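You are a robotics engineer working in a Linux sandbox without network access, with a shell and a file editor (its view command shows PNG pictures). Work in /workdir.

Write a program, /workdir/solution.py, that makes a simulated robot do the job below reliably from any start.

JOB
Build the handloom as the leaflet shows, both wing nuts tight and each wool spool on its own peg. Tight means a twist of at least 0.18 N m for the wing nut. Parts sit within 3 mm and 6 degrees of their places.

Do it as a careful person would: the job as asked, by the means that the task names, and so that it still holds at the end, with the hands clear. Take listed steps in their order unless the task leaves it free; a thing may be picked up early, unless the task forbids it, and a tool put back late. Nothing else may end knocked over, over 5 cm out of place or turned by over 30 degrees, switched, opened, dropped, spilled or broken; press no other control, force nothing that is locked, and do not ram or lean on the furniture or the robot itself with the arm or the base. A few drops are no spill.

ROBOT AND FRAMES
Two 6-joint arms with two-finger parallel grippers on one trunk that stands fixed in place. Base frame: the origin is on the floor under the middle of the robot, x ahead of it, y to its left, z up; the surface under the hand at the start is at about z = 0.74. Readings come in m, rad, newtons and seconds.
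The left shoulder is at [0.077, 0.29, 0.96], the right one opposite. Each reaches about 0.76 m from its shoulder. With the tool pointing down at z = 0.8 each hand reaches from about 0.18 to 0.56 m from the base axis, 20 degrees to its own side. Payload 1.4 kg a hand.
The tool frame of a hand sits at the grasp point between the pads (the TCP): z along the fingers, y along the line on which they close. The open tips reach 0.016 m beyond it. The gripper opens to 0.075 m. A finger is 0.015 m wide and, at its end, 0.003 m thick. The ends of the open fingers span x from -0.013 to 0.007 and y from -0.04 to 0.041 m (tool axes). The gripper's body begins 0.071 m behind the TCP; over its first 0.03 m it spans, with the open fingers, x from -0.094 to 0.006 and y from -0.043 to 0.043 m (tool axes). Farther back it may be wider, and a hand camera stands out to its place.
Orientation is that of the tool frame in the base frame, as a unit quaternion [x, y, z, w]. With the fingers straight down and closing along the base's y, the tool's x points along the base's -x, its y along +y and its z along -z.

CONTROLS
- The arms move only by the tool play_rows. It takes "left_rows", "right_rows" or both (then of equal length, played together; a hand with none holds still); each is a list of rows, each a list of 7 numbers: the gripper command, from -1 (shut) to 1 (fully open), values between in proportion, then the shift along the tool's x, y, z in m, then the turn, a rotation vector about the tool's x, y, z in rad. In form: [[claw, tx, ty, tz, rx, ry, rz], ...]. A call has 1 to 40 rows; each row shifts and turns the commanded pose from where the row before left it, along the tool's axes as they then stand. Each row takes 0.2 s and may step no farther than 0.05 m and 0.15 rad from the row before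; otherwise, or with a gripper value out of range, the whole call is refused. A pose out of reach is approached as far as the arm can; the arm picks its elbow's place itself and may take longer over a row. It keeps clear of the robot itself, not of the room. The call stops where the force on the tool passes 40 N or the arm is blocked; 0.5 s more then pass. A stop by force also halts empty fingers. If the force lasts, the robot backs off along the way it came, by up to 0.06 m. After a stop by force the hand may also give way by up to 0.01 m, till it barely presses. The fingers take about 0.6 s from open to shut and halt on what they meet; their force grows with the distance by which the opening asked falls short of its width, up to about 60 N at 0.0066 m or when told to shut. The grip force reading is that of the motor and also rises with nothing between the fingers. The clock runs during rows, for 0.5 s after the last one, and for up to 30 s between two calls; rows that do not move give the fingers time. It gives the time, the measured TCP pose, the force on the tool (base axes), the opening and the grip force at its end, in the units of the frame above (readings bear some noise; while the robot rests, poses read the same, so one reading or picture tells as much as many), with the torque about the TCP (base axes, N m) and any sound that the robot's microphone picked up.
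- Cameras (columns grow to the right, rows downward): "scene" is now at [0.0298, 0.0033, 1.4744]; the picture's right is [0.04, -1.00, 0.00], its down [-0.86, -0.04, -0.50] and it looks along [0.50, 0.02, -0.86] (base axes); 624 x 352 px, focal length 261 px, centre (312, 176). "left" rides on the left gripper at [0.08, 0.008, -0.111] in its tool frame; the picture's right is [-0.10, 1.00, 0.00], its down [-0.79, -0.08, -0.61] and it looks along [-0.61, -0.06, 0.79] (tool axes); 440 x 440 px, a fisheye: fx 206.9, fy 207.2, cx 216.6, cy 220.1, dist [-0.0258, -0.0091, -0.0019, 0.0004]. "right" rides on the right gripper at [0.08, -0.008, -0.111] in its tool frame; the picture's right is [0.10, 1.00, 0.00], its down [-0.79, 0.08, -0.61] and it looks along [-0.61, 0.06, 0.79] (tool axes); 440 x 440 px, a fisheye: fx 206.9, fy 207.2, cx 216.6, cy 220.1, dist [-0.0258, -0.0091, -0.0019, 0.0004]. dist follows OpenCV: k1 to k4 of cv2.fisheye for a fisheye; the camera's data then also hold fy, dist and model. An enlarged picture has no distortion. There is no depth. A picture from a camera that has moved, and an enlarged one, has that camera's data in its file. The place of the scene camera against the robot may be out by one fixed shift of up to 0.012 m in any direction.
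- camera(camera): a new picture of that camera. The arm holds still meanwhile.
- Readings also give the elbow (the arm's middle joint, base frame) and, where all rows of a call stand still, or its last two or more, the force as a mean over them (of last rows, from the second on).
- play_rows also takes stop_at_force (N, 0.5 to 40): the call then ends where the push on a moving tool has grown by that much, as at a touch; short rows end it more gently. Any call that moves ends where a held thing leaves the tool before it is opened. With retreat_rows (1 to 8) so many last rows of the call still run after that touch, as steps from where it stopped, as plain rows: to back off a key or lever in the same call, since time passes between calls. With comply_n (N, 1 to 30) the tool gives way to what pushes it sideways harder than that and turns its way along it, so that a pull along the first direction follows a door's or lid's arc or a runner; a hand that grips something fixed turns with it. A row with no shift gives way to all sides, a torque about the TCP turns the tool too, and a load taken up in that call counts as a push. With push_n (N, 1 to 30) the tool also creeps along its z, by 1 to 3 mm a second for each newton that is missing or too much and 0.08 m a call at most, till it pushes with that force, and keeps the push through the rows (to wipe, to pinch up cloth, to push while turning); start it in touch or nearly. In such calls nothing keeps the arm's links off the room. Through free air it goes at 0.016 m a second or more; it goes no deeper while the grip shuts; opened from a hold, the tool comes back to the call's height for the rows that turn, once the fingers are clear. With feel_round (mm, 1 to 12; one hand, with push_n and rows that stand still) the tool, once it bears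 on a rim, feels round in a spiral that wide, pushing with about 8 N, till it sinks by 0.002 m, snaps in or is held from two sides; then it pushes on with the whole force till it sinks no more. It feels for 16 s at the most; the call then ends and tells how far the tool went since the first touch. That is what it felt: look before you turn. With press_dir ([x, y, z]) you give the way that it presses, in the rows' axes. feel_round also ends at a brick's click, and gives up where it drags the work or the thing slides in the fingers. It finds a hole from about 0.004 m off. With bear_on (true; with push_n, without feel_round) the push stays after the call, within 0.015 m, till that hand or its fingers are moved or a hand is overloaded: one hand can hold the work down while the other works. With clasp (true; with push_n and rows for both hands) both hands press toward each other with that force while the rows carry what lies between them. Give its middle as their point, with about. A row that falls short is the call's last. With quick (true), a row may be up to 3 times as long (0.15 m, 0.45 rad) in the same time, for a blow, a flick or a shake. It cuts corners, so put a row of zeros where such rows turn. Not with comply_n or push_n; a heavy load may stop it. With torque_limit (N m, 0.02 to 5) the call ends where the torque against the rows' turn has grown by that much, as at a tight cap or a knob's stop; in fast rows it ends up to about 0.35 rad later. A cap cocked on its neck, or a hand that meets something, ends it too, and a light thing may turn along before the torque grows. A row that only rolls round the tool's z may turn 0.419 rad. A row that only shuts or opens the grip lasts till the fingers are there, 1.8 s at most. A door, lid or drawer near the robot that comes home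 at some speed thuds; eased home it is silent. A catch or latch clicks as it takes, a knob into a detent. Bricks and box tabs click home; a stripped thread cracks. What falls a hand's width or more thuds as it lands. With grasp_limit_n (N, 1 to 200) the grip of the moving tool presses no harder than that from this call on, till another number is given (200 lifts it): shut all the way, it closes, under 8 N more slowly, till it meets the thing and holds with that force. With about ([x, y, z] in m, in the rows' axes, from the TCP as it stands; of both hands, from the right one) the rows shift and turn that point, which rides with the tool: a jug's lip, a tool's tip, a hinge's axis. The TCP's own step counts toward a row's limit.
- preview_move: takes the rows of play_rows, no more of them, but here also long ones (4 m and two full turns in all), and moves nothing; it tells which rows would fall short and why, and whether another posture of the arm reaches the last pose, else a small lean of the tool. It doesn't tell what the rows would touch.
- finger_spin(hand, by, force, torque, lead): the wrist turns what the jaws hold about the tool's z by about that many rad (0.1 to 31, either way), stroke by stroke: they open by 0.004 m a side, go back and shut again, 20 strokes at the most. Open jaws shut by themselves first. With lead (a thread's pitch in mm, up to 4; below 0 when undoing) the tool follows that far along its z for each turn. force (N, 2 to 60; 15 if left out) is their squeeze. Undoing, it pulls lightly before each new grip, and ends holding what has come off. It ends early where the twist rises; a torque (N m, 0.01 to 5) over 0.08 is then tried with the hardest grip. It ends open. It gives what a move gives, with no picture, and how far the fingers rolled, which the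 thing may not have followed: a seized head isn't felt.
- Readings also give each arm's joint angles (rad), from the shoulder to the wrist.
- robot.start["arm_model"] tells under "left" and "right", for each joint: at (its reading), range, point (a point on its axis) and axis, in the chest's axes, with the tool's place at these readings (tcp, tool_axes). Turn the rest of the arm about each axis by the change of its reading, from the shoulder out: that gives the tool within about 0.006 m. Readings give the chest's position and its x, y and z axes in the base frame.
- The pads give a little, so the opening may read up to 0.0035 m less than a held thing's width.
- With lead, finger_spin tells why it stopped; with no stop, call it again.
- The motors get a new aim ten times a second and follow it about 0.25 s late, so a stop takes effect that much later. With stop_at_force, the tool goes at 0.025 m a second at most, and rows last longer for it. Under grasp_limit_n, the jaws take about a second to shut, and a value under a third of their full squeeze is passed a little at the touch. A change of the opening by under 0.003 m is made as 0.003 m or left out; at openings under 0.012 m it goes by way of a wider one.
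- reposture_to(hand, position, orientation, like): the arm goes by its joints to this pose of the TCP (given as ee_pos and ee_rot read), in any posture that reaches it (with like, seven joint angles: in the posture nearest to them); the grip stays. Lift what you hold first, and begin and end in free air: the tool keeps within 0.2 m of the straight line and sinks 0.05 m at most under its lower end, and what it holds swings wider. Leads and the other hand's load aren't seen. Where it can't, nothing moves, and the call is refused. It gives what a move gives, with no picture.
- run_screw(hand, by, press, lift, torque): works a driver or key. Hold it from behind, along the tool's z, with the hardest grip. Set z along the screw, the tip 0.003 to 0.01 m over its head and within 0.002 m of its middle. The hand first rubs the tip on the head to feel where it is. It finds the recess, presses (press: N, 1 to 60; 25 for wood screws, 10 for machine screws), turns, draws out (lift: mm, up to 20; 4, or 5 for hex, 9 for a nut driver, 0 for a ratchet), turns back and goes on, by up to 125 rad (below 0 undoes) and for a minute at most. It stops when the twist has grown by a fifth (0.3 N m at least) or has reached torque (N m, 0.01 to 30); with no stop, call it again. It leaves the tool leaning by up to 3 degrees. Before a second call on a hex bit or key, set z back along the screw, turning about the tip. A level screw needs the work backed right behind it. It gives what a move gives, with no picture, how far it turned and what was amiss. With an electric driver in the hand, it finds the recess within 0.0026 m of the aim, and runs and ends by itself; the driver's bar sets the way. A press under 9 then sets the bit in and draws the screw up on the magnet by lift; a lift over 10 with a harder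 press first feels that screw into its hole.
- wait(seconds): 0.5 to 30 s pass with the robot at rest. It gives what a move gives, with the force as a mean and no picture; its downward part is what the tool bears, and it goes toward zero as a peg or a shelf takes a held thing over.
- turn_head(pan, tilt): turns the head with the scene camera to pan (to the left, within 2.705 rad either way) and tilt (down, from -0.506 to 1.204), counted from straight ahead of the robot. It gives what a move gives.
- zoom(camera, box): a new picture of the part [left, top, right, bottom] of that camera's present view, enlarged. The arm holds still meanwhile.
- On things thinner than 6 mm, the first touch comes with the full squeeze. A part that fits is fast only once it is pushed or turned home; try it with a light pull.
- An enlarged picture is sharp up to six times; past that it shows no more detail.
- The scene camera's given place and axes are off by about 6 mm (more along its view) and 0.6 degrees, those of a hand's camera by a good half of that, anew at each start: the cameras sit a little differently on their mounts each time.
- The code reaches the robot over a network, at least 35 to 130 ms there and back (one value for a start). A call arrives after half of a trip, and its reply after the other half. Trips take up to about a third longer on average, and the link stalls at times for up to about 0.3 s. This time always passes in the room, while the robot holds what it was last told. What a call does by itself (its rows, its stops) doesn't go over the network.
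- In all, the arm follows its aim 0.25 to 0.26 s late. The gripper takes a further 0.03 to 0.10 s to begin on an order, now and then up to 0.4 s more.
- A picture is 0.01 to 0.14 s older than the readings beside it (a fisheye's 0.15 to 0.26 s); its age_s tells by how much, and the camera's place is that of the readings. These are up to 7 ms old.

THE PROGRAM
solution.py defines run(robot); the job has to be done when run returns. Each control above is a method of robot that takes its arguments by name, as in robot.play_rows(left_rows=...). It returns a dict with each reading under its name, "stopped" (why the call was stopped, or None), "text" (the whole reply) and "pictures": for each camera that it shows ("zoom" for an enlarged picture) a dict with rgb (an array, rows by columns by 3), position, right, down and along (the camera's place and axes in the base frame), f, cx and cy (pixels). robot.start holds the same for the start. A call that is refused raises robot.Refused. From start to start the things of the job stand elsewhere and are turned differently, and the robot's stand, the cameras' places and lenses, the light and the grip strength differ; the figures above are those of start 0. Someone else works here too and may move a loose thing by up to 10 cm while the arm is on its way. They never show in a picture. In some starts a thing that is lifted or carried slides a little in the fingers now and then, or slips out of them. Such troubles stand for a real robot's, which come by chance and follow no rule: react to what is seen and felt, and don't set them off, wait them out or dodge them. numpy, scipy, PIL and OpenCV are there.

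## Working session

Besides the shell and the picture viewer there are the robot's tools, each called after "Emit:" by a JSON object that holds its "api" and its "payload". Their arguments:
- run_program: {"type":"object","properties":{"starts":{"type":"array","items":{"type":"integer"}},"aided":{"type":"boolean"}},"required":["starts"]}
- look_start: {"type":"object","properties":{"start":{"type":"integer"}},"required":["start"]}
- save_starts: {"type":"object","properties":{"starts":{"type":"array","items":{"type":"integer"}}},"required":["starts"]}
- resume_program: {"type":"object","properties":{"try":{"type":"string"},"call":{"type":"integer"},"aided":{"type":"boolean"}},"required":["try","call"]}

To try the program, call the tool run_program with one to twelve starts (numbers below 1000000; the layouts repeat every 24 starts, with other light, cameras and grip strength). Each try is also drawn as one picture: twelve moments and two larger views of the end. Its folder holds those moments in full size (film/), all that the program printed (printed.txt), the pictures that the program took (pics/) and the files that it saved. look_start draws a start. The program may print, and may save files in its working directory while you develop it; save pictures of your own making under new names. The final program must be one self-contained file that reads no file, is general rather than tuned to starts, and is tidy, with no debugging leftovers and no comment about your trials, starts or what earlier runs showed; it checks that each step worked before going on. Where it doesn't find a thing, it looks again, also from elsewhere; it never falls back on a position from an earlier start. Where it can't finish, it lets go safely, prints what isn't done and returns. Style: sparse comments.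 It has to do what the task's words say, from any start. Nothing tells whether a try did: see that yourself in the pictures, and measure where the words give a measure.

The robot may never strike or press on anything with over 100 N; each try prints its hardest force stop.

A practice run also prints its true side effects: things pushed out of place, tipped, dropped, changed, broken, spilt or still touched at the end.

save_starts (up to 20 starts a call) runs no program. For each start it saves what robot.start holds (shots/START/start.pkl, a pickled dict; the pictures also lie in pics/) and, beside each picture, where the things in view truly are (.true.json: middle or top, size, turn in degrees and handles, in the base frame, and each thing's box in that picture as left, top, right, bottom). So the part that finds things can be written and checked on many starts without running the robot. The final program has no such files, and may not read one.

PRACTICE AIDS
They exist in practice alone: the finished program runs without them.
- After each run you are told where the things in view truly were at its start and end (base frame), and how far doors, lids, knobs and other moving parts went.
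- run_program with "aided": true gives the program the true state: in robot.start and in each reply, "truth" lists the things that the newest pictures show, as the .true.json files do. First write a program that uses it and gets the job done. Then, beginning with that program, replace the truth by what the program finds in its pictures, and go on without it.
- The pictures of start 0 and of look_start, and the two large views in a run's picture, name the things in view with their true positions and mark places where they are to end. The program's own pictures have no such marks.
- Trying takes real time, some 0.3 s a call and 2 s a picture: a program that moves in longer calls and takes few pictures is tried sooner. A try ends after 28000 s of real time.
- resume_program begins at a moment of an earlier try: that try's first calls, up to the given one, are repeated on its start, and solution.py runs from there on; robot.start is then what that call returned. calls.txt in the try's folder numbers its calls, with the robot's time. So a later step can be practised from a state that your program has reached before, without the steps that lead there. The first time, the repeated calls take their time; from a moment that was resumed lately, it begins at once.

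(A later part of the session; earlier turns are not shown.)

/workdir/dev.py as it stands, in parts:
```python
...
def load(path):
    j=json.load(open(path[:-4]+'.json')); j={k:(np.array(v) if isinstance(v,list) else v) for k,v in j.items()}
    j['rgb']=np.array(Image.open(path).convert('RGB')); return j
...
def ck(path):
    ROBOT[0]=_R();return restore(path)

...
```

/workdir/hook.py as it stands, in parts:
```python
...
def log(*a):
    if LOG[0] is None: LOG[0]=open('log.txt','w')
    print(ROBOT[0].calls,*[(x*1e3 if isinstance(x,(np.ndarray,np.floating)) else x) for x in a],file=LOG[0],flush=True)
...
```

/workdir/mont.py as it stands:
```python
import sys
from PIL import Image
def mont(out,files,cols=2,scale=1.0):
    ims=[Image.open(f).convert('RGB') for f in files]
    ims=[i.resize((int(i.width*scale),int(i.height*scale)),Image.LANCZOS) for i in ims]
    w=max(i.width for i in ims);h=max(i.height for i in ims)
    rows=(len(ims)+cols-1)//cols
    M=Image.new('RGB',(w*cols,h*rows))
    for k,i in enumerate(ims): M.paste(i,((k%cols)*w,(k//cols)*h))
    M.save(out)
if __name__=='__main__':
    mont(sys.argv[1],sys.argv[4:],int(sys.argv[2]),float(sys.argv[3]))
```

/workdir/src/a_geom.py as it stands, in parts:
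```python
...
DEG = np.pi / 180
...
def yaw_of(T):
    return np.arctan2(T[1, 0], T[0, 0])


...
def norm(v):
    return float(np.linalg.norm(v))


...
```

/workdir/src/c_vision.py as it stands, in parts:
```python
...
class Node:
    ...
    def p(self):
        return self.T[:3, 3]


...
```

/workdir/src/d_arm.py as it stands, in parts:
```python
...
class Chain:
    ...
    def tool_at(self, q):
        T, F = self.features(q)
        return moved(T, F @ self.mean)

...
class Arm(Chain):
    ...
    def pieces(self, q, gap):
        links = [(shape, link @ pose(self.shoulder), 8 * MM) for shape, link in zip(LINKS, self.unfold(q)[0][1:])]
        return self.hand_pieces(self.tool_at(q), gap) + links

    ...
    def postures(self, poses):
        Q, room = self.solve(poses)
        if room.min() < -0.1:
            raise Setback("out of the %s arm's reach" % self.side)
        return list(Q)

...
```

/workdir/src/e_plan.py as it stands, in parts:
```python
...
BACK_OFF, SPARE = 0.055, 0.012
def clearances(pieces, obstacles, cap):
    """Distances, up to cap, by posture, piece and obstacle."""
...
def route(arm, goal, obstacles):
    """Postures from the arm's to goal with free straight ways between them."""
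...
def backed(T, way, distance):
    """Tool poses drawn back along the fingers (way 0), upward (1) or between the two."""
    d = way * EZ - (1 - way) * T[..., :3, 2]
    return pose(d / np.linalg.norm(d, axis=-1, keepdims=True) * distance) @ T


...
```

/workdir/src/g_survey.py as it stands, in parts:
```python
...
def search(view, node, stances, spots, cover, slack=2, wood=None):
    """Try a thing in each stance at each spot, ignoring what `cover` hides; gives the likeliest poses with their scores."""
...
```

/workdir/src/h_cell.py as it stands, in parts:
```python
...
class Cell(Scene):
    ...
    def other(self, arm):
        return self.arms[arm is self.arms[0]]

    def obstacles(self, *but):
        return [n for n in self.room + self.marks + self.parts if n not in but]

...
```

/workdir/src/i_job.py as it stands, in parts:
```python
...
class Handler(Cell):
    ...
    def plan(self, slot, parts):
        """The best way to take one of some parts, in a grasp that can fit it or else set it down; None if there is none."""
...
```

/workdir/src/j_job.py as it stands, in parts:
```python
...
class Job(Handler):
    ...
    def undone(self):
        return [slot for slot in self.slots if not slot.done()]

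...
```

```bash
cd /workdir; ./L 032 13 225 300 250 | sed -E 's/ tool \[[^]]*\]//; s/ d\[[^]]*\]/ /' | cut -c1-190 | tail -48; cat /tmp/b.py
```

```text
249 gap 0.0653 66.0
250 move l 11 miss [-0.6 1.1 -2.4 0.1 0.4 0.1] F [-0.56, 0.72, -4.47] gap 65.3
252 look l agree 0.83 base [0 0] held 403/0.90  est-true [-14. 3.3 -0.4] tilt 0.4/0
252 deliver 0.1 0
253 move l 30 miss [-1.9 0.1 -3.9 0.4 0.3 -0.3] F [-7.36, 7.6, -3.42] gap 65.3
255 look l agree 0.89 base [-0.24 -0.1] held 333/0.96  est-true [-15.2 2.1 -1.2] tilt 1.0/1
256 move l 8 miss [0.6 0.3 -5.1 0.4 0.3 0] F [7.55, -6.23, 2.03] gap 65.3
258 look l agree 0.93 base [-0.12 0.17] held 333/0.95  est-true [-14.5 2.7 -1.1] tilt 0.6/1
258 steer [-0.13 -0.46 5.91]
259 move l 10 miss [-0.6 -0.3 -2.9 0.3 0.2 -0.2] F [7.9, -6.54, 2.22] gap 65.3
261 look l agree 0.93 base [-0.1 0.13] held 333/0.95  est-true [-14.2 2.2 -0.1] tilt 0.4/1
261 steer [0.69 0.24 2.83]
262 move l 5 miss [-0.3 -1.1 -0.3 -0.1 -0.1 -0.3] F [7.59, -5.83, 2.16] gap 65.3
264 look l agree 0.93 base [-0.03 0.08] held 333/0.95  est-true [-14.7 2.7 -0.3] tilt 0.2/0
264 gate 93.5 1.022379398448861 86.62352050847998
265 move l 8 miss [-0.6 -0.2 0.2 -0.2 0.1 0] F [2.37, -1.7, 2.1] gap 65.3
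267 look l agree 0.90 base [-0.13 0.12] held 316/0.96  est-true [-14.1 3.2 -0.9] tilt 0.1/0
267 steer [0.47 0.51 -0.99]
268 move l 6 miss [2.4 -3.8 7. -1.1 -0.9 -0.1] F [2.63, -1.92, 3.31] gap 65.3
270 look l agree 0.91 base [-0.02 0.02] held 313/0.96  est-true [-14.8 2.6 -1.] tilt 1.5/1
270 gate 64.0 5.227259816298476 65.19045305028348
271 move l 10 miss [0.7 -0.5 3.9 -0.4 -0.4 0] F [1.63, -0.42, 2.69] gap 65.3
273 look l agree 0.90 base [0 0.08] held 316/0.95  est-true [-15. 2.5 -0.9] tilt 0.4/0
273 steer [-0.68 0.29 -4.08]
274 move l 9 miss [0.5 -0.5 0.4 -0.3 0 0] F [1.31, -0.98, 2.17] gap 65.3
276 look l agree 0.90 base [0.05 0] held 316/0.95  est-true [-14.3 3.2 -0.5] tilt 0.2/0
276 steer [-0.21 0.61 -0.41]
277 move l 6 miss [-0.6 -0.5 0.8 0.1 -0.1 0.1] F [-0.03, 0.89, 1.71] gap 65.3
279 look l agree 0.92 base [-0.08 0.13] held 314/0.96  est-true [-14.7 2.5 -1.] tilt 0.3/1
279 gate 64.0 0.325581802415907 57.9757020756545
280 move l 21 miss [-0.8 -1.2 2.9 -0.1 -0.3 -0.1] F [0.16, 0.3, 2.57] gap 65.3
282 look l agree 0.93 base [-0.05 -0.02] held 269/0.97  est-true [-14.4 2.5 -0.6] tilt 0.2/0
282 down 1.331425453849873 0.36134430298107034
285 move l 10 miss [-0.5 1.3 -3.9 0.4 0.2 0.1] F [-0.27, 0.35, -3.56] gap 75.0
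287 look l agree 0.94 base [0.29 0.29] bracket 410/0.95 est-true [-15. 2.4 -0.3] tilt 1.7/2
287 inspect [-0.03 -0.57 0.16] [0.1, -1.7, 0.4] 0.95 410
287 plan left bracket left 9.7 bracket [698.21 222.49 739.99] [-46.6 0 17.39] [252.16 692.81 -675.59] skew 20 1
289 move l 21 miss [0.5 1.2 2.7 -0.1 -0.1 0.1] F [0.88, -0.32, 2.48] gap 23.2
291 look l agree 0.89 base [0 0] bracket 450/0.92 est-true [-13.6 2.6 0.3] tilt 0.0/0
292 move l 11 miss [1.2 0.6 4.8 -0.2 -0.2 0] F [0.88, 0.73, 2.41] gap 23.2
294 look l agree 0.90 base [0 0] bracket 411/0.91 est-true [-12.5 -2.9 0.4] tilt 0.1/0
294 steer [-0.77 -4.65 -4.87]
295 move l 9 miss [-1.2 -1.6 0.2 -0.1 0 0] F [0.5, 0.52, 1.66] gap 23.2
297 look l agree 0.90 base [0 0] bracket 417/0.92 est-true [-12.9 -2.7 0.4] tilt 0.1/0
297 steer [0.69 1.97 0.12]
298 move l 9 miss [-0.3 1.2 -0.6 -0.1 0 0.1] F [-4.12, 0.78, 2.91] gap 23.2
300 look l agree 0.87 base [0 0] bracket 363/0.90 est-true [-13.6 -2.4 0.4] tilt 0.1/0
300 steer [-0.58 -1.13 0.65]
import re,sys,numpy as np
run=sys.argv[1]
for s in sys.argv[2:]:
    step='';acc=np.zeros(2);out=[];first=None;fmax=0
    def flush():
        if np.linalg.norm(acc)>2.5: out.append('%s@%s:%s'%(step,first,acc.round().astype(int).tolist()))
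    big=[]
    for l in open(f'/workdir/runs/{run}_start{s}/log.txt'):
        w=l.split()
        if len(w)>2 and w[1]=='step':
            flush();step=' '.join(w[2:]);acc=np.zeros(2);first=w[0]
        m=re.search(r' base \[\s*(\S+)\s+(\S+?)\s*\]',l)
        if m and w[1]=='look': acc+=np.array([float(m[1]),float(m[2])])
        m=re.search(r'move (\w) \d+ miss \[([^]]*)\] F \[([^]]*)\]',l)
        if m:
            F=np.array([float(x) for x in m[3].split(',')])
            if np.linalg.norm(F)>13: big.append('%s:%.0f'%(w[0],np.linalg.norm(F)))
    flush();print(s,'; '.join(out),'| F',' '.join(big))
```

```bash
cd /workdir; ./L 032 13 329 341 300 | cut -c1-300; ./py mont.py v/a.png 1 1 runs/032_start13/o/0332.jpg runs/032_start13/o/0341.jpg
```

```text
329 look l agree 0.84 tool [0.4 0.4 -0.4 0 0 0.2] base [0.06 -0.16] held 158/0.93 d[-0.9 -1. 0.7 0.8 -0.2 1.] est-true [-14.1 1. -0.5] tilt 0.1/0
329 deliver 0.0 0
330 move l 18 miss [-0.7 -0.6 -0.1 -0.2 0.1 0.1] F [4.27, -4.52, 3.01] gap 15.0
332 look l agree 0.75 tool [-1.1 0.6 -0.1 -0.2 0 -0.4] base [0 0] held 156/0.87 d[0.8 0.1 1.1 -0.3 1.5 0.1] est-true [-15.1 3.5 -1.3] tilt 1.6/0 ['post 0.36', 'lower beam 0.42', 'bracket 0.35', 'base 0.38']
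333 move l 8 miss [0.6 -1.5 1.3 -0.2 0 0.2] F [-0.03, 0.41, 2.17] gap 15.0
335 look l agree 0.72 tool [0.2 0.3 0.3 0 -0.1 -0.1] base [0 0] held 159/0.86 d[0.1 0.7 -0.1 -0.5 0.1 -0.5] est-true [-14.8 3.9 -1.4] tilt 0.0/1 ['post 0.33', 'lower beam 0.40', 'bracket 0.42', 'base 0.42']
335 steer [-0.85 0.57 -1.73]
336 move l 7 miss [0.6 1.3 -1.5 -0.2 0 0.1] F [1.44, -3.99, 1.42] gap 15.0
338 look l agree 0.76 tool [-0.8 -0.2 -0.4 -0.1 0.1 -0.1] base [0 0] held 157/0.95 d[-0.9 -0.8 -0.9 0.7 -1.3 0.5] est-true [-13.9 5.1 -0.3] tilt 1.3/1 ['post 0.46', 'lower beam 0.40', 'bracket 0.40', 'base 0.40']
338 gate 93.5 0.4158314477503951 85.82440773886668
339 move l 8 miss [0.2 0.7 0.7 0 0 -0.2] F [0.21, 0.17, 2.56] gap 15.0
341 look l agree 0.73 tool [0.8 1.3 0.5 0.1 -0.2 0.2] base [0 0] held 147/0.90 d[-1.3 1.2 1.4 -0.9 -0.5 -1.3] est-true [-12.6 5.5 -0.7] tilt 0.6/0 ['post 0.44', 'lower beam 0.44', 'base 0.44']
341 steer [-2.83 -3.5 -1.17]
```

View /workdir/v/a.png

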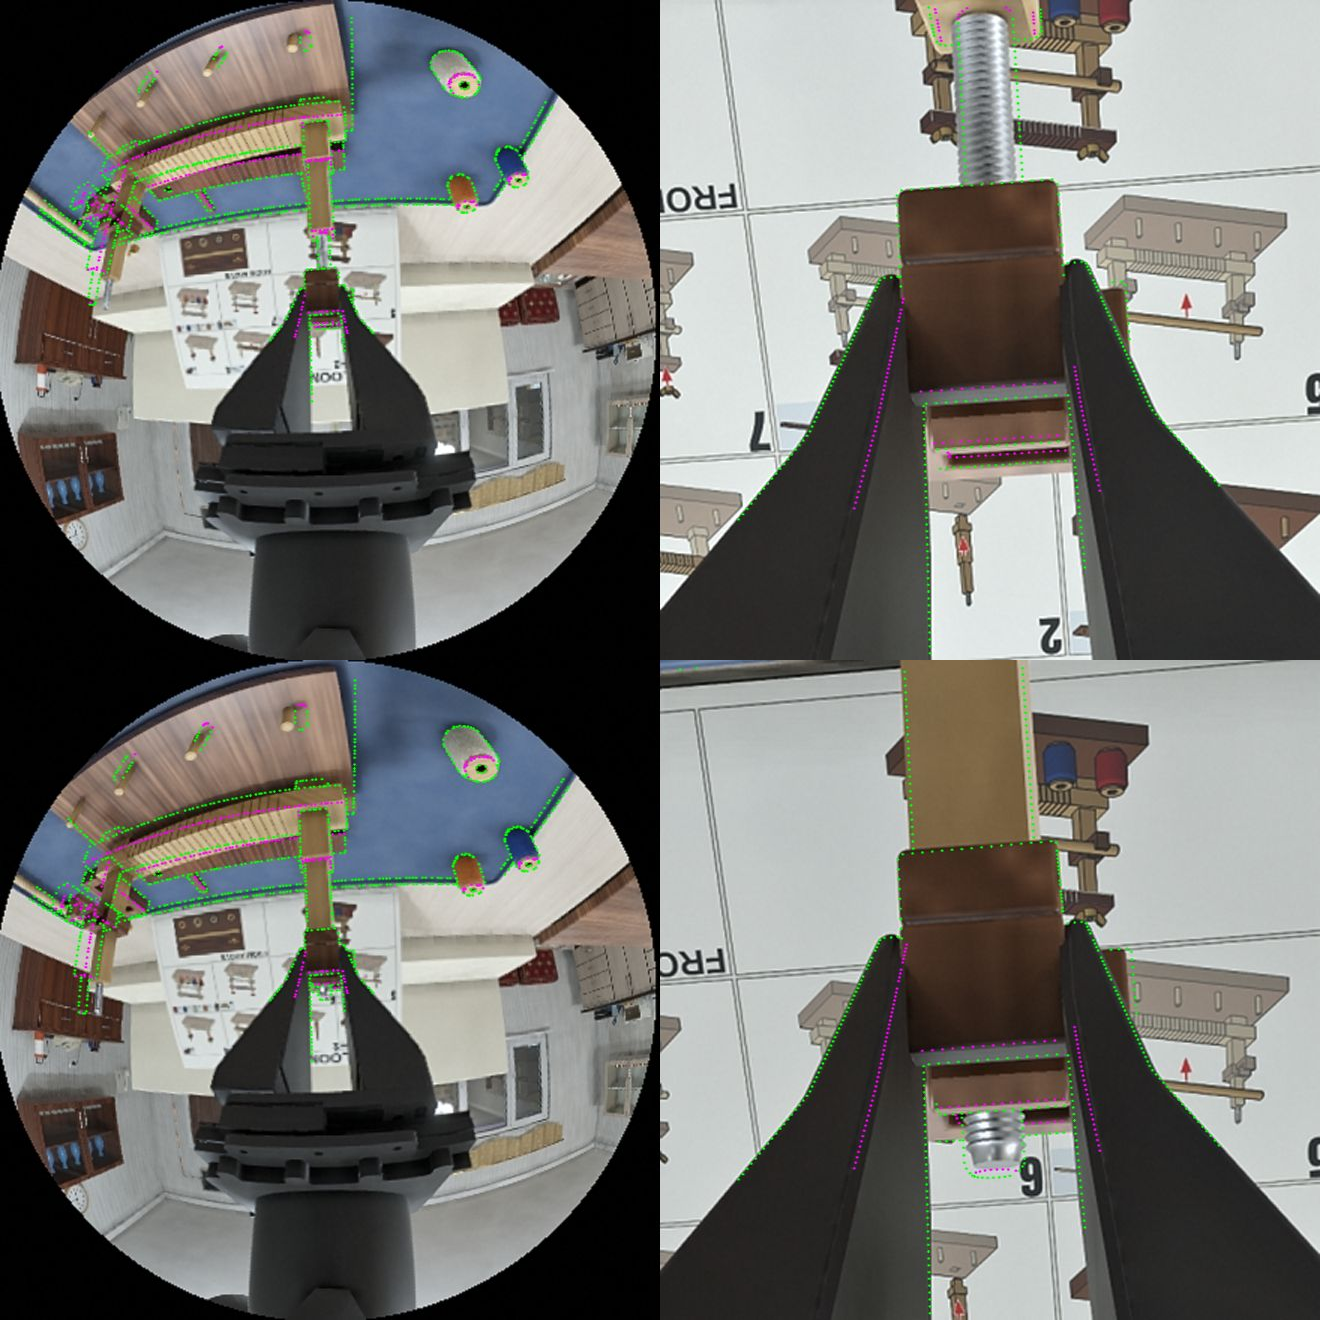

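```bash
cd /workdir; ./L 032 13 301 329 330 | sed -E 's/ d\[[^]]*\]/ /' | grep -E "move|look" | cut -c1-200; grep -E "offset" runs/032_start13/log.txt; ./py - <<'E'
import pickle,glob
for f in sorted(glob.glob('runs/032_start13/o/*_s.pkl')):
    t=pickle.load(open(f,'rb'))[4]
    print(f,[(x['centre'],x['yaw']) for x in t if 'base' in x['name']])
E
```

```text
302 move l 11 miss [-1.5 -0.7 -7. 0.1 0.7 0.2] F [5.53, 0.17, -3.46] gap 6.2
304 look l agree 0.87 tool [-0.6 0.8 -1.2 0 0.2 0.1] base [0 0] held 419/0.89  est-true [-12.8 -1.2 0.3] tilt 0.2/1
305 move l 17 miss [-0.8 -0.9 -0.8 -0.1 -0.1 -0.1] F [0.53, -0.64, 2.64] gap 6.2
307 look l agree 0.89 tool [-2.7 3.2 -0.4 0.3 0.4 0.4] base [0 0] held 391/0.96  est-true [-14.9 3.7 -0.1] tilt 0.5/1
308 move l 11 miss [1.9 -0.3 2.5 -0.1 -0.2 -0.3] F [-0.89, -0.3, 4.79] gap 6.2
310 look l agree 0.88 tool [-0.1 -0.7 0.5 0 0 -0.1] base [0 0] held 295/0.95  est-true [-13.2 3.6 -0.7] tilt 0.9/1
313 move l 10 miss [-0.3 0.1 0.6 0.2 0.1 -0.1] F [5.04, -0.35, -3.66] gap 20.2
315 look l agree 0.82 tool [0.8 0.8 -0.9 0.1 -0.1 0] base [0.14 0.04] bracket 329/0.91 est-true [-14.6 3.5 0.4] tilt 0.0/0
317 move l 22 miss [-2. -0.3 -0.5 0.2 0.4 0.2] F [-3.64, -2.39, 0.95] gap 28.2
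319 look l agree 0.83 tool [0.3 -4.2 0.9 0.1 -0.4 -0.4] base [0.44 -0.16] bracket 316/0.95 est-true [-14. 1.7 0.4] tilt 0.0/0
320 move l 10 miss [-0.9 -1.4 -1.1 -0.1 0.3 -0.2] F [0.0, 1.28, 1.72] gap 28.2
322 look l agree 0.89 tool [-0.3 1. 0 0 0 0.1] base [0.25 0.12] bracket 285/0.97 est-true [-14.2 0.8 0.4] tilt 0.0/0
323 move l 9 miss [-0.9 0.3 -0.2 -0.3 0.3 0] F [-4.57, 0.16, 1.89] gap 28.2
325 look l agree 0.89 tool [-0.6 -0.4 -0.3 0.1 0.1 -0.1] base [0.17 0.01] bracket 276/0.95 est-true [-14.5 0.8 0.4] tilt 0.0/0
327 move l 11 miss [-1.3 0.2 -3.3 0.1 0.3 0] F [-0.64, 0.06, -3.61] gap 15.0
329 look l agree 0.84 tool [0.4 0.4 -0.4 0 0 0.2] base [0.06 -0.16] held 158/0.93  est-true [-14.1 1. -0.5] tilt 0.1/0
runs/032_start13/o/0010_s.pkl []
runs/032_start13/o/0399_s.pkl []
runs/032_start13/o/1401_s.pkl []
runs/032_start13/o/1577_s.pkl []
```

```bash
cd /workdir; awk '$1>=389 && $1<=420' runs/032_start13/log.txt | grep -v move | sed -E 's/ +/ /g' | cut -c1-200; ./py - <<'E'
from dev import *
import glob,re
for n in sorted(int(re.findall(r'ck(\d+)',f)[0]) for f in glob.glob('runs/032_start13/ck*.pkl'))[:22]:
    j=ck(f'runs/032_start13/ck{n}.pkl');print(n,j.base.p*1e3,round(yaw_of(j.base.T)/DEG,2),j.head.p*1e3)
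t=pickle.load(open('runs/032_start13/o/0399_s.pkl','rb'))[4]
print([(x['name'],x['centre']) for x in t if 'post' in x['name'] or 'loom' in x['name']])
t=pickle.load(open('runs/032_start13/o/0010_s.pkl','rb'))[4]
print([(x['name']) for x in t])
E
```

```text
389 look l agree 0.73 tool [-0. -0. 0.2 -0. -0. 0. ] base [ 0.31 -0.26] held 135/0.93 d[ 0. 0. 0. 0. -0. -0.] est-true [-13.8 4.6 -1.6] tilt 1.4/1 ['lower beam 0.37', 'base 0.49'] 2.1s
389 gate 64.0 3.5345116845672555 64.48664565032757
389 SETBACK left bracket the bracket does not go on
389 step left bracket
399 check post 0.74 109 [-0.69 -0.19 0. ]
399 check post 0.84 85 [ 2.8 -0.5 -0. ]
399 check lower beam 1.00 193 [ 0.07 -0.35 0. ]
399 check top beam 0.92 138 [ 4.68 -0.76 -0. ]
399 check rod 0.98 133 [-1.29 0.77 0. ]
399 check cream spool 0.93 77 [ 6.27 -0.13 0. ]
399 check orange spool 0.94 86 [ 3.23 -1.31 0. ]
399 check red spool 0.97 79 [3.97 0.74 0. ]
399 check blue spool 0.95 82 [ 3.99 -1.02 0. ]
399 check bracket 0.92 107 [ 0.33 0.17 -0. ]
399 check nut 0.89 44 [ 3.06 -0.97 0. ]
399 find nut 0.74 [ 653.52 -316.35 740. ]
399 step left bracket
399 CHECKPOINT left bracket t=564 real=1181
399 deliver 0.0 0
402 look l agree 0.89 tool [ 3. -0.3 -1.7 -0. -0.1 0. ] base [-1.92 0.19] held 155/0.89 d[-0.1 0.1 -0. -0.2 0.1 0.1] est-true [-10.4 4.6 -2.4] tilt 0.6/1 1.6s
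405 look l agree 0.92 tool [0. 0.3 0.5 0. 0. 0. ] base [-0.66 0.17] held 154/0.85 d[-0.1 -0. 0.1 -0. 0. -0. ] est-true [-10.2 5.1 -2. ] tilt 0.3/1 1.8s
405 steer [-0.31 1.38 1.02]
408 look l agree 0.92 tool [-0.2 -0.1 -0.1 -0. 0.1 -0.1] base [-0.41 0.08] held 154/0.89 d[ 0. -0. -0. 0.1 0. 0.1] est-true [-11. 5.2 -1.8] tilt 0.3/1 2.0s
408 gate 93.5 0.3661007764583045 85.81572800852332
411 look l agree 0.90 tool [ 0.3 -0. 0.8 -0. -0.1 0. ] base [-0.24 0.27] held 137/0.89 d[ 0.2 0. -0.2 0. -0.3 0. ] est-true [-10.9 5. -1.8] tilt 0.5/0 1.9s
411 steer [ 0.68 -0.19 -2.02]
414 look l agree 0.91 tool [ 0.1 0. 0.4 0. -0. -0.1] base [-0.16 -0.08] held 137/0.94 d[ 0. 0. -0. -0. 0. -0.] est-true [-11.2 4.8 -1. ] tilt 0.4/1 2.0s
414 steer [ 1.06 -0.19 0.49]
417 look l agree 0.91 tool [-0.2 0.2 -0.3 0. 0.1 0. ] base [-0.23 0.21] held 140/0.85 d[ 0. 0. 0.1 0. -0. -0.1] est-true [-11.2 5. -1.5] tilt 0.2/0 1.8s
417 steer [-1.21 0.77 -0.18]
420 look l agree 0.90 tool [ 0. -0.2 0.5 -0. -0. -0. ] base [-0.05 0.1 ] held 139/0.84 d[ 0. -0. -0. 0. 0. 0.1] est-true [-11. 5.5 -1.5] tilt 0.3/0 2.1s
420 steer [ 0.45 0.44 -1.33]
36 [365.81 -36.39 746.  ] -0.1 [  30.2    -0.1  1480.37]
58 [365.97 -36.37 746.  ] 0.0 [  30.2    -0.1  1480.37]
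90 [365.25 -36.4  746.  ] -0.12 [  30.2    -0.1  1480.37]
107 [366.24 -36.11 746.  ] -0.22 [  30.2    -0.1  1480.37]
133 [365.59 -36.03 745.98] -0.16 [  30.2    -0.1  1480.37]
150 [365.8  -37.27 745.95] -0.11 [  30.2    -0.1  1480.37]
211 [365.86 -37.08 745.89] 0.07 [  30.2    -0.1  1480.37]
227 [365.14 -38.11 745.89] 0.09 [  30.2    -0.1  1480.37]
238 [365.5  -38.28 745.88] -0.28 [  30.2    -0.1  1480.37]
252 [365.82 -37.71 745.88] -0.29 [  30.2    -0.1  1480.37]
287 [365.4  -36.79 745.85] 0.04 [  30.2    -0.1  1480.37]
304 [365.4  -36.79 745.85] 0.04 [  30.2    -0.1  1480.37]
315 [365.54 -36.75 745.86] -0.04 [  30.2    -0.1  1480.37]
329 [366.47 -36.95 745.86] -0.62 [  30.2    -0.1  1480.37]
399 [382.39 -41.66 745.99] 5.31 [  31.09    1.2  1482.01]
455 [377.76 -40.69 745.94] 4.95 [  31.09    1.2  1482.01]
471 [377.54 -41.25 745.93] 4.81 [  31.09    1.2  1482.01]
504 [378.51 -41.97 745.92] 5.46 [  31.09    1.2  1482.01]
523 [378.09 -42.39 745.95] 5.11 [  31.09    1.2  1482.01]
556 [378.22 -41.97 745.93] 5.3 [  31.09    1.2  1482.01]
572 [378.22 -41.97 745.93] 5.3 [  31.09    1.2  1482.01]
593 [378.27 -42.25 745.92] 5.38 [  31.09    1.2  1482.01]
[('loom post', [0.441, -0.141, 0.851]), ('loom post', [0.422, 0.058, 0.851])]
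['loom post', 'forked bracket', 'loom post', 'forked bracket', 'thick lower beam', 'heddle rod', 'dark top beam', 'red wool spool', 'blue wool spool', 'cream wool spool', 'orange wool spool', 'wing nut']
```

```bash
cd /workdir; cat > /tmp/r13.py <<'E'
from dev import *
j=ck('runs/032_start13/ck287.pkl');slot=j.undone()[0];print(slot.name)
arm,part,turn,grasp,way=j.plan(slot,list(filter(slot.suits,j.parts)))
part.T=part.T@turn;arm.gap=grasp.gap
T=backed(part.T@grasp.T,way,BACK_OFF)
obs=j.obstacles()+j.other(arm).body
W=route(arm,arm.postures(T[None])[0],obs)
Q=np.array([arm.q]+[q for a,b in zip(W,W[1:]) for q in np.linspace(a,b,25)[1:]])
d=clearances(arm.pieces(Q,arm.gap),obs,0.06)
print(len(W))
for q,x in list(zip(Q,d))[::2]:
    i,k=np.unravel_index(x.argmin(),x.shape);print((arm.tool_at(q)[:3,3]*1e3).round(),round(x.min()*1e3),i,obs[k].name)
E
./py /tmp/r13.py; ls runs/032_start13/film
```

```text
left bracket
3
[ 387. -132.  925.] -4 0 post
[ 423. -112.  919.] 2 1 post
[458. -90. 914.] 7 5 post
[492. -64. 909.] 21 5 post
[523. -35. 903.] 37 5 post
[553.  -4. 898.] 43 6 stand
[580.  29. 892.] 44 6 stand
[605.  65. 887.] 46 6 stand
[627. 102. 881.] 47 6 stand
[647. 142. 875.] 42 0 leaflet
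[663. 183. 870.] 26 0 leaflet
[677. 226. 864.] 33 1 leaflet
[687. 270. 859.] 49 6 stand
[687. 270. 855.] 49 6 stand
[687. 270. 852.] 49 6 stand
[688. 270. 849.] 48 6 stand
[688. 270. 845.] 48 6 stand
[688. 270. 842.] 47 6 stand
[688. 270. 838.] 45 5 orange spool
[688. 270. 835.] 41 5 orange spool
[688. 270. 832.] 38 5 orange spool
[688. 270. 828.] 35 5 orange spool
[687. 270. 825.] 31 5 orange spool
[687. 270. 822.] 29 5 orange spool
[687. 270. 818.] 27 5 blue spool
00_0s.png
01_51s.png
02_141s.png
03_226s.png
04_460s.png
05_701s.png
06_967s.png
07_1197s.png
08_1637s.png
09_2020s.png
10_2496s.png
11_2543s.png
```

```bash
cd /workdir; f(){ ./L 032 $1 $2 $3 300 | grep -v " move" | sed -E 's/look ([lr]) agree ([0-9.]+) tool \[[^]]*\] base \[[^]]*\]/\1 \2/; s/([0-9]\.[0-9])[0-9]{5,}/\1/g' | cut -c1-190; echo; }; f 23 325 420 | head -60
```

```text
325 r 0.92 rod 270/1.00 d[0.1 0.2 0 0 0 0]est-true [11.4 2.7 -0.3] tilt 0.0/9
325 steer [-0.74 0.38 -2.38]
328 r 0.94 rod 284/0.99 d[0.1 0 0 0 0 0]est-true [11.5 2.7 -0.3] tilt 0.0/9
328 steer [2.17 -0.19 1.72]
331 r 0.94 rod 282/1.00 d[-0.1 -0.1 0 0 0 0]est-true [11.4 2.6 -0.2] tilt 0.0/9
331 steer [-0.36 -0.24 -0.71]
332 gap 0.0127 14.0
335 r 0.91 held 249/1.00 d[-0.3 0 -0.5 0.1 0.2 0] est-true [11.5 2.8 0.7] tilt 0.8/9
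335 deliver 0.0 0
339 r 0.90 held 253/0.98 d[0.1 -0.1 0.2 0 0 0.1] est-true [9.8 2.9 -1.4] tilt 45.1/53
343 r 0.91 held 255/1.00 d[0.2 0 0.1 0 -0.4 0] est-true [10 3. -1.] tilt 44.8/53
343 steer [0.23 -0.81 0.88]
347 r 0.91 held 253/1.00 d[0.1 0 0 0 0 0] est-true [9.9 2.7 -0.9] tilt 44.9/53
347 steer [0.38 0.3 1.45]
351 r 0.92 held 224/0.98 d[0 0 0.1 0 0 0] est-true [9.6 2.3 -1.] tilt 44.7/53
351 gate 13.0 1.2 5.6
355 r 0.90 held 225/0.99 d[0.1 0 0 0 0 0] est-true [10.4 2.6 -0.8] tilt 45.0/53
355 down 0.4 -1.8
360 r 0.85 rod 189/0.94 d[-1.3 0.1 -1.5 -0.6 0.1 -0.7]est-true [10.3 3. 0] tilt 45.0/60
360 inspect [-1.29 0.16 -1.45] [-0.7, 0.1, -0.7] 0.94 189
360 SETBACK heddle rod the heddle rod is not in its seat
369 plan heddle rod left 0.0 rod [397.56 -143.2 869.96] [0 0 0.38] [0 300.71 -953.72] skew 0 0
374 l 0.92 rod 256/0.95 d[0.1 -0.9 0 0 0 -0.3]est-true [10.6 2.9 0] tilt 60.0/60
377 l 0.91 rod 281/0.96 d[0.2 -0.2 0 0 0 0]est-true [10.8 2.6 0] tilt 60.0/60
377 steer [4.56 0.05 -1.53]
380 l 0.92 rod 280/0.96 d[0 0.1 0 0 0 0]est-true [10.8 2.8 -0.1] tilt 60.0/60
380 steer [-0.61 0.23 -1.38]
383 l 0.92 rod 287/0.93 d[-0.2 -0.1 -0.1 0 0 0.2]est-true [10.6 2.6 -0.1] tilt 60.0/60
383 steer [-0.12 -1. 1.63]
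384 gap 0.0125 14.0
384 deliver 0.0 0
387 l 0.90 held 221/0.94 d[-0.3 0.1 -1.7 0 3.3 0.1] est-true [9.1 2.7 0.6] tilt 60.0/59
391 l 0.91 held 249/0.98 d[0.2 -0.1 2.4 0 -1. -0.1] est-true [11.1 1.3 -1.6] tilt 45.7/45
391 down 2.8 -1.9
395 l 0.90 held 228/1.00 d[0.8 0 -0.4 0 -0.1 0] est-true [10.8 2.5 -1.2] tilt 45.3/44
395 down 1.8 -1.5
399 l 0.93 held 233/0.98 d[-0.1 0 -0.1 0 0 0] est-true [10 3. -1.3] tilt 45.3/44
399 down 1.3 2.7
404 l 0.93 rod 216/0.89 d[-0.8 1.6 -1. -0.1 -0.1 0]est-true [10.3 5.6 0.5] tilt 45.2/48
404 inspect [-1.43 1.42 -1.] [-0.0, -0.1, 0.1] 0.89 216
404 SETBACK heddle rod the heddle rod is not in its seat
414 plan heddle rod left 0.0 rod [397.32 -144.74 870.46] [0 0 1.18] [0 537.3 -843.39] skew 0 0
419 l 0.93 rod 261/0.93 d[-0.1 -0.8 0 0 0 0]est-true [10.3 2.4 0.5] tilt 30.2/48
```

```bash
cd /workdir; cat > /tmp/insp.py <<'E'
import re,sys,glob,numpy as np,collections
np.set_printoptions(precision=1,suppress=True,linewidth=200)
D=collections.defaultdict(list)
for f in glob.glob('/workdir/runs/%s_start*/log.txt'%sys.argv[1]):
    step=''
    for l in open(f):
        w=l.split()
        if len(w)>2 and w[1]=='step': step=w[-1] if 'beam' not in l else w[2]
        if len(w)>2 and w[1]=='inspect':
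            x=[float(v) for v in re.findall(r'-?\d+\.?\d*(?:e-?\d+)?',l)[1:]]
            if np.abs(x[:3]).max()<5: D[step].append(x[:8])
for k,v in D.items(): v=np.array(v);print(k,len(v),'mean',v.mean(0),'sd',v.std(0)[:6],'min match %.2f'%v[:,6].min())
E
python3 /tmp/insp.py 032; for s in 0 2 3 5 6 9 13 14 18 20 23; do ./py - <<E
import pickle,glob,numpy as np
f=sorted(glob.glob('runs/032_start$s/o/*_s.pkl'))[-1];t=pickle.load(open(f,'rb'))[4]
P=sorted([np.array(x['centre']) for x in t if 'post' in x['name']],key=lambda p:p[1]);r=[np.array(x['centre']) for x in t if 'rod' in x['name']]
if len(P)==2 and r:
    u=(P[1]-P[0]);u/=np.linalg.norm(u);d=r[0]-(P[0]+P[1])/2;print($s,f[-10:],'along %.1f'%(d@u*1e3),'across %.1f'%(d@[u[1],-u[0],0]*1e3),'z %.0f'%(r[0][2]*1e3))
E
done
```

```text
post 24 mean [ -0.1  -0.    0.4  -0.1  -0.3   0.2   0.8 378.7] sd [0.3 0.1 0.6 0.3 0.3 0.3] min match 0.76
lower 11 mean [ -0.    0.2   0.5  -0.   -0.1   0.    0.9 155.6] sd [0.4 0.7 0.4 0.2 0.2 0.3] min match 0.88
bracket 22 mean [  0.1  -0.1   0.   -0.   -1.3  -0.    0.9 328.3] sd [0.4 0.4 0.4 0.2 1.4 0.2] min match 0.70
rod 35 mean [ -0.5   0.5  -1.1   0.6   0.    0.1   0.9 217.5] sd [0.4 0.5 0.5 0.9 0.1 0.6] min match 0.78
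top 11 mean [  0.4  -0.    0.3  -0.    0.2  -0.    0.9 301.1] sd [0.4 1.  0.6 0.3 0.2 0.2] min match 0.83
nut 44 mean [  0.1  -0.   -0.2  -0.1   0.2   9.4   0.9 196. ] sd [ 0.8  0.4  0.7  0.5  0.6 48.7] min match 0.48
spool 32 mean [  0.1  -0.2   0.4   0.2  -0.1  -0.    0.9 348.5] sd [0.4 0.5 0.5 0.6 0.7 0.6] min match 0.54
0 1245_s.pkl along 3.9 across -35.7 z 870
2 1306_s.pkl along 1.3 across -35.5 z 870
3 1398_s.pkl along 0.1 across -36.0 z 870
5 1212_s.pkl along 3.3 across -35.1 z 870
6 1390_s.pkl along 1.8 across -35.5 z 870
9 2101_s.pkl along 4.4 across -35.6 z 870
13 1577_s.pkl along 0.7 across -36.7 z 870
14 1593_s.pkl along 1.6 across -35.0 z 870
18 1229_s.pkl along 2.1 across -36.0 z 870
20 1779_s.pkl along -0.2 across -35.5 z 870
23 1396_s.pkl along 0.5 across -35.5 z 870
```

```bash
cd /workdir; f(){ ./L 032 $1 $2 $3 330 | sed -E 's/look ([lr]) agree ([0-9.]+) /\1 \2 /; s/([0-9]\.[0-9])[0-9]{5,}/\1/g' | cut -c1-230; echo; }; f 5 376 395; f 6 734 749; f 3 1296 1302;  f 20 432 441
```

```text
376 r 0.87 tool [-0.3 0.3 0 -0.1 0.1 0.1] base [-0.23 0.09] nut 224/0.91 d[0 0 0 0 0 0.2]est-true [1.9 -1.9 -0.7] tilt 0.0/0
376 steer [-0.48 -0.69 -0.73]
377 gap 0.0395 41.0
378 move r 11 miss [-2.2 -0.2 -2.7 -0.1 0.5 0] F [0.6, -0.62, -4.31] gap 39.5
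380 r 0.90 tool [0.3 0.2 -0.6 0 -0.1 0] base [0.1 0.01] held 197/0.92 d[-0.1 0 -0.2 0.1 0 0] est-true [2.3 -1.8 0.2] tilt 0.2/0
380 deliver 0.1 5
381 move r 20 miss [-1.3 0 0 -0.2 0.1 0] F [0.66, -0.05, 1.71] gap 39.5
383 r 0.84 tool [-0.8 1.1 1.2 0.1 -0.3 0.2] base [0.36 -0.4] held 197/0.92 d[0 0 -0.2 -0.2 -0.1 0.2] est-true [1.9 -2.3 -0.8] tilt 0.1/0
384 move r 8 miss [-0.7 -0.6 -6.4 -0.5 0.5 0.1] F [5.23, 3.76, 0.86] gap 39.5
386 r 0.86 tool [-0.1 0.1 -1.1 -0.1 0.2 0] base [-0.14 -0.21] held 197/0.94 d[-0.1 0 0.2 0.2 0 -0.2] est-true [2.6 -2.1 -0.8] tilt 0.7/1
386 steer [1.03 0.29 7.61]
387 move r 10 miss [0.2 -2.5 -8.4 -1. 0.5 -0.2] F [8.97, 7.36, 1.92] gap 39.5
389 r 0.81 tool [0 0 -0.4 -0.1 -0.1 0] base [0.14 -0.08] held 198/0.90 d[-0.2 -0.1 0.2 -0.2 -1.8 0.2] est-true [2.8 -2.6 0] tilt 1.0/1
389 steer [-0.11 2.63 8.83]
390 move r 10 miss [0.2 -2.8 -8.3 -1.1 0.6 -0.1] F [10.19, 8.18, 2.34] gap 39.5
392 r 0.90 tool [-0.2 -0.2 -0.4 0 0.1 0] base [-0.07 -0.19] held 198/0.92 d[-0.2 0 0.1 0.2 -1.4 -0.3] est-true [2.3 -2.1 0.1] tilt 0.4/1
392 steer [0.45 2.87 8.74]
393 move r 10 miss [-0.2 3.1 6.8 0.8 -0.6 0.1] F [8.82, 7.43, 3.74] gap 39.5
395 r 0.85 tool [-0.3 0.1 0.6 0.1 0 0] base [0 -0.16] held 198/0.90 d[-0.9 0 1.2 0.1 -1.3 -0.1] est-true [2.3 -1.6 -1.1] tilt 2.4/2 ['post 0.44']
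395 steer [0.44 -5.08 -7.06]
395 SETBACK left wing nut the right hand does not come to its place

734 move r 1 miss [0.1 1.6 0.4 -0.2 0.2 1.4] F [5.0, 0.5, 0.4] gap 39.3
734 stroke right n 22 turn -14 to go -0.2 gap 39.3 39.3 idle 0.07 [0.22, 0.35]
737 move r 5 miss [4.3 0.4 0.9 0.2 -0.1 0.1] F [3.72, 2.59, -1.06] gap 56.4
739 r 0.85 tool [-0.1 0 -0.3 0 0.1 0] base [0.24 0.17] nut 172/0.78 d[0.4 0.2 -0.2 -1.6 1.2 170.7]est-true [4.3 1.2 -0.9] tilt 1.3/0
739 inspect [0.19 0.02 -0.22] [-1.2, 1.6, 170.7] 0.78 172
740 move r 15 miss [0.4 2. 0.9 -0.5 0.7 -0.1] F [-2.8, -2.8, -1.9] gap 56.4
742 r 0.81 tool [0.5 -0.7 0 0 -0.2 0.1] base [0.47 0.25] rod 186/0.82 d[0.3 1. -1.6 1.7 0 1.6]est-true [5.2 -0.7 0] tilt 45.2/67
742 inspect [-0.26 0.61 -1.57] [1.7, -0.0, 1.3] 0.82 186
742 plan right wing nut right 1.2 nut [346.24 -590.7 740.02] [0 0 13.5] [0 300.71 -953.72] skew 0 0
744 move r 24 miss [-2.7 -1.1 6. -0.4 0.7 -0.1] F [-0.62, -0.89, 2.57] gap 53.4
746 r 0.84 tool [-0.4 0.4 0 0.1 0 0] base [0 0] nut 211/0.89 d[0.3 0.6 0 0 0 -0.5]est-true [5.6 1.9 -0.7] tilt 0.0/0
747 move r 11 miss [-4.5 0.1 7.8 -0.5 0.6 -0.3] F [-2.15, 1.52, 1.37] gap 53.4
749 r 0.35 tool [0.1 0.1 0 0 0 0] base [0 0] nut 226/0.00 d[0 0 0 0 0 0]est-true [-74.4 29.9 -0.7] tilt 0.0/0 ['nut 0.00']
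749 SETBACK right wing nut the right camera does not show what it should

1297 l 0.89 tool [0.5 -0.4 -0.7 -0.1 0 0] base [-0.08 0.04] blue spool 361/0.99 d[0 -0.3 0.9 -0.5 0 0.6]est-true [23.2 2.5 0.6] tilt 0.5/0 ['top beam 0.23']
1297 inspect [0.13 -0.34 0.92] [-0.4, 0.0, 0.6] 0.99 361
1297 plan cream spool left 0.1 cream spool [471.01 331.37 745.99] [0 0 28.] [642.79 0 -766.04] skew 0 0
1300 move l 65 miss [-0.6 0.2 0.2 0.2 0.1 0] F [-0.37, 0.74, 2.23] gap 50.0
1302 l 0.64 tool [0.5 -1.9 0.4 0.2 0.3 0.1] base [-0.93 -1.13] cream spool 351/0.16 d[0 0 0 0 0 0]est-true [42. 67.4 0] tilt 0.0/0 ['cream spool 0.16']
1302 SETBACK cream spool the cream spool is not where it was

433 move l 10 miss [1.7 0.2 1.1 -0.3 -0.4 0.4] F [0.13, -1.27, -2.84] gap 47.4
435 l 0.92 tool [-0.7 -1.2 0.6 0 0 -0.3] base [-0.12 0.24] top beam 270/0.96 d[0.1 -0.5 -0.3 -0.3 -0.4 0]est-true [17.1 -1.1 -0.7] tilt 0.7/0
435 inspect [0.17 -0.9 -0.32] [-0.3, -0.4, -0.1] 0.96 270
435 plan left wing nut right 2.0 nut [345.43 -198.53 745.98] [0 0 13.5] [0 642.79 -766.04] skew 0 1
437 move l 31 miss [1.8 -1. 2.7 0.3 -0.2 -0.1] F [1.07, 1.93, -0.05] gap 47.4
439 move r 20 miss [-0.6 0.4 0.5 0.2 -0.2 0.4] F [3.08, 0.6, -1.51] gap 52.5
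441 r 0.69 tool [1.3 -1. -0.6 -0.1 -0.1 -0.4] base [1.48 0.43] nut 229/0.08 d[0 0 0 0 0 0]est-true [-25.6 25.5 -0.7] tilt 0.0/0 ['nut 0.08']
441 SETBACK left wing nut the nut is not where it was
```

```bash
cd /workdir; python3 - <<'E'
import re,glob,numpy as np,collections
D=collections.defaultdict(list)
for f in sorted(glob.glob('/workdir/runs/032_start*/log.txt')):
    taking=False
    for l in open(f):
        w=l.split()
        if len(w)<2: continue
        if w[1]=='plan': taking=True
        if w[1] in('gap','SETBACK'): taking=False
        m=re.search(r'\] ([a-z ]+) (\d+)/([\d.]+) d',l)
        if taking and w[1]=='look' and m: D[m[1].split()[-1]].append((float(m[3]),int(m[2]),f.split('_')[1][:-8],w[0]))
for k,v in D.items(): print(k,len(v),sorted(v)[:7])
E
./py - <<'E'
import json,glob
for f in sorted(glob.glob('/workdir/runs/032_start2/pics/*zoom*.json'))[:1]+sorted(glob.glob('/workdir/runs/032_start2/pics/*zoom*.json'))[8:10]:
    from PIL import Image
    j=json.load(open(f));print(f,Image.open(f[:-5]+'.png').size,j)
E
```

```text
post 102 [(0.71, 71, 'start20', '57'), (0.71, 405, 'start14', '82'), (0.72, 91, 'start20', '51'), (0.74, 418, 'start2', '82'), (0.75, 266, 'start0', '48'), (0.77, 247, 'start6', '51'), (0.77, 265, 'start6', '48')]
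beam 109 [(0.57, 164, 'start1', '368'), (0.57, 210, 'start1', '371'), (0.59, 253, 'start1', '362'), (0.76, 237, 'start1', '365'), (0.79, 153, 'start2', '139'), (0.8, 154, 'start2', '130'), (0.82, 174, 'start9', '145')]
bracket 116 [(0.0, 0, 'start9', '450'), (0.48, 368, 'start0', '291'), (0.49, 374, 'start0', '294'), (0.53, 369, 'start0', '288'), (0.53, 380, 'start0', '285'), (0.56, 374, 'start0', '297'), (0.81, 274, 'start20', '289')]
rod 62 [(0.87, 273, 'start23', '877'), (0.9, 262, 'start23', '871'), (0.9, 266, 'start23', '874'), (0.91, 253, 'start23', '868'), (0.91, 275, 'start23', '422'), (0.92, 274, 'start23', '467'), (0.93, 261, 'start23', '419')]
nut 132 [(0.0, 226, 'start6', '749'), (0.08, 229, 'start20', '441'), (0.66, 158, 'start0', '1090'), (0.68, 156, 'start0', '1084'), (0.7, 125, 'start0', '1250'), (0.73, 204, 'start14', '753'), (0.74, 197, 'start14', '747')]
spool 152 [(0.0, 0, 'start14', '1252'), (0.0, 0, 'start6', '1354'), (0.0, 0, 'start6', '1357'), (0.0, 0, 'start6', '1360'), (0.16, 351, 'start3', '1302'), (0.68, 129, 'start6', '1351'), (0.8, 309, 'start14', '1563')]
/workdir/runs/032_start2/pics/005_zoom.json (624, 352) {'position': [0.0301, 0.0, 1.4747], 'right': [0.0007, -1.0, 0.0], 'down': [-0.8625, -0.0006, -0.5061], 'along': [0.5061, 0.0003, -0.8625], 'f': 634.7, 'cx': 936.0, 'cy': 318.5, 'age_s': 0.017}
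/workdir/runs/032_start2/pics/028_zoom.json (440, 440) {'position': [0.0817, 0.5265, 1.1114], 'right': [-0.8908, 0.4543, 0.0108], 'down': [0.3642, 0.6996, 0.6148], 'along': [0.2717, 0.5516, -0.7887], 'f': 443.2, 'cx': 218.7, 'cy': 165.9, 'age_s': 0.245}
/workdir/runs/032_start2/pics/031_zoom.json (440, 440) {'position': [0.0816, 0.5265, 1.1114], 'right': [-0.8914, 0.4531, 0.0107], 'down': [0.3631, 0.6998, 0.6151], 'along': [0.2712, 0.5522, -0.7884], 'f': 786.7, 'cx': 226.9, 'cy': 152.7, 'age_s': 0.238}
```

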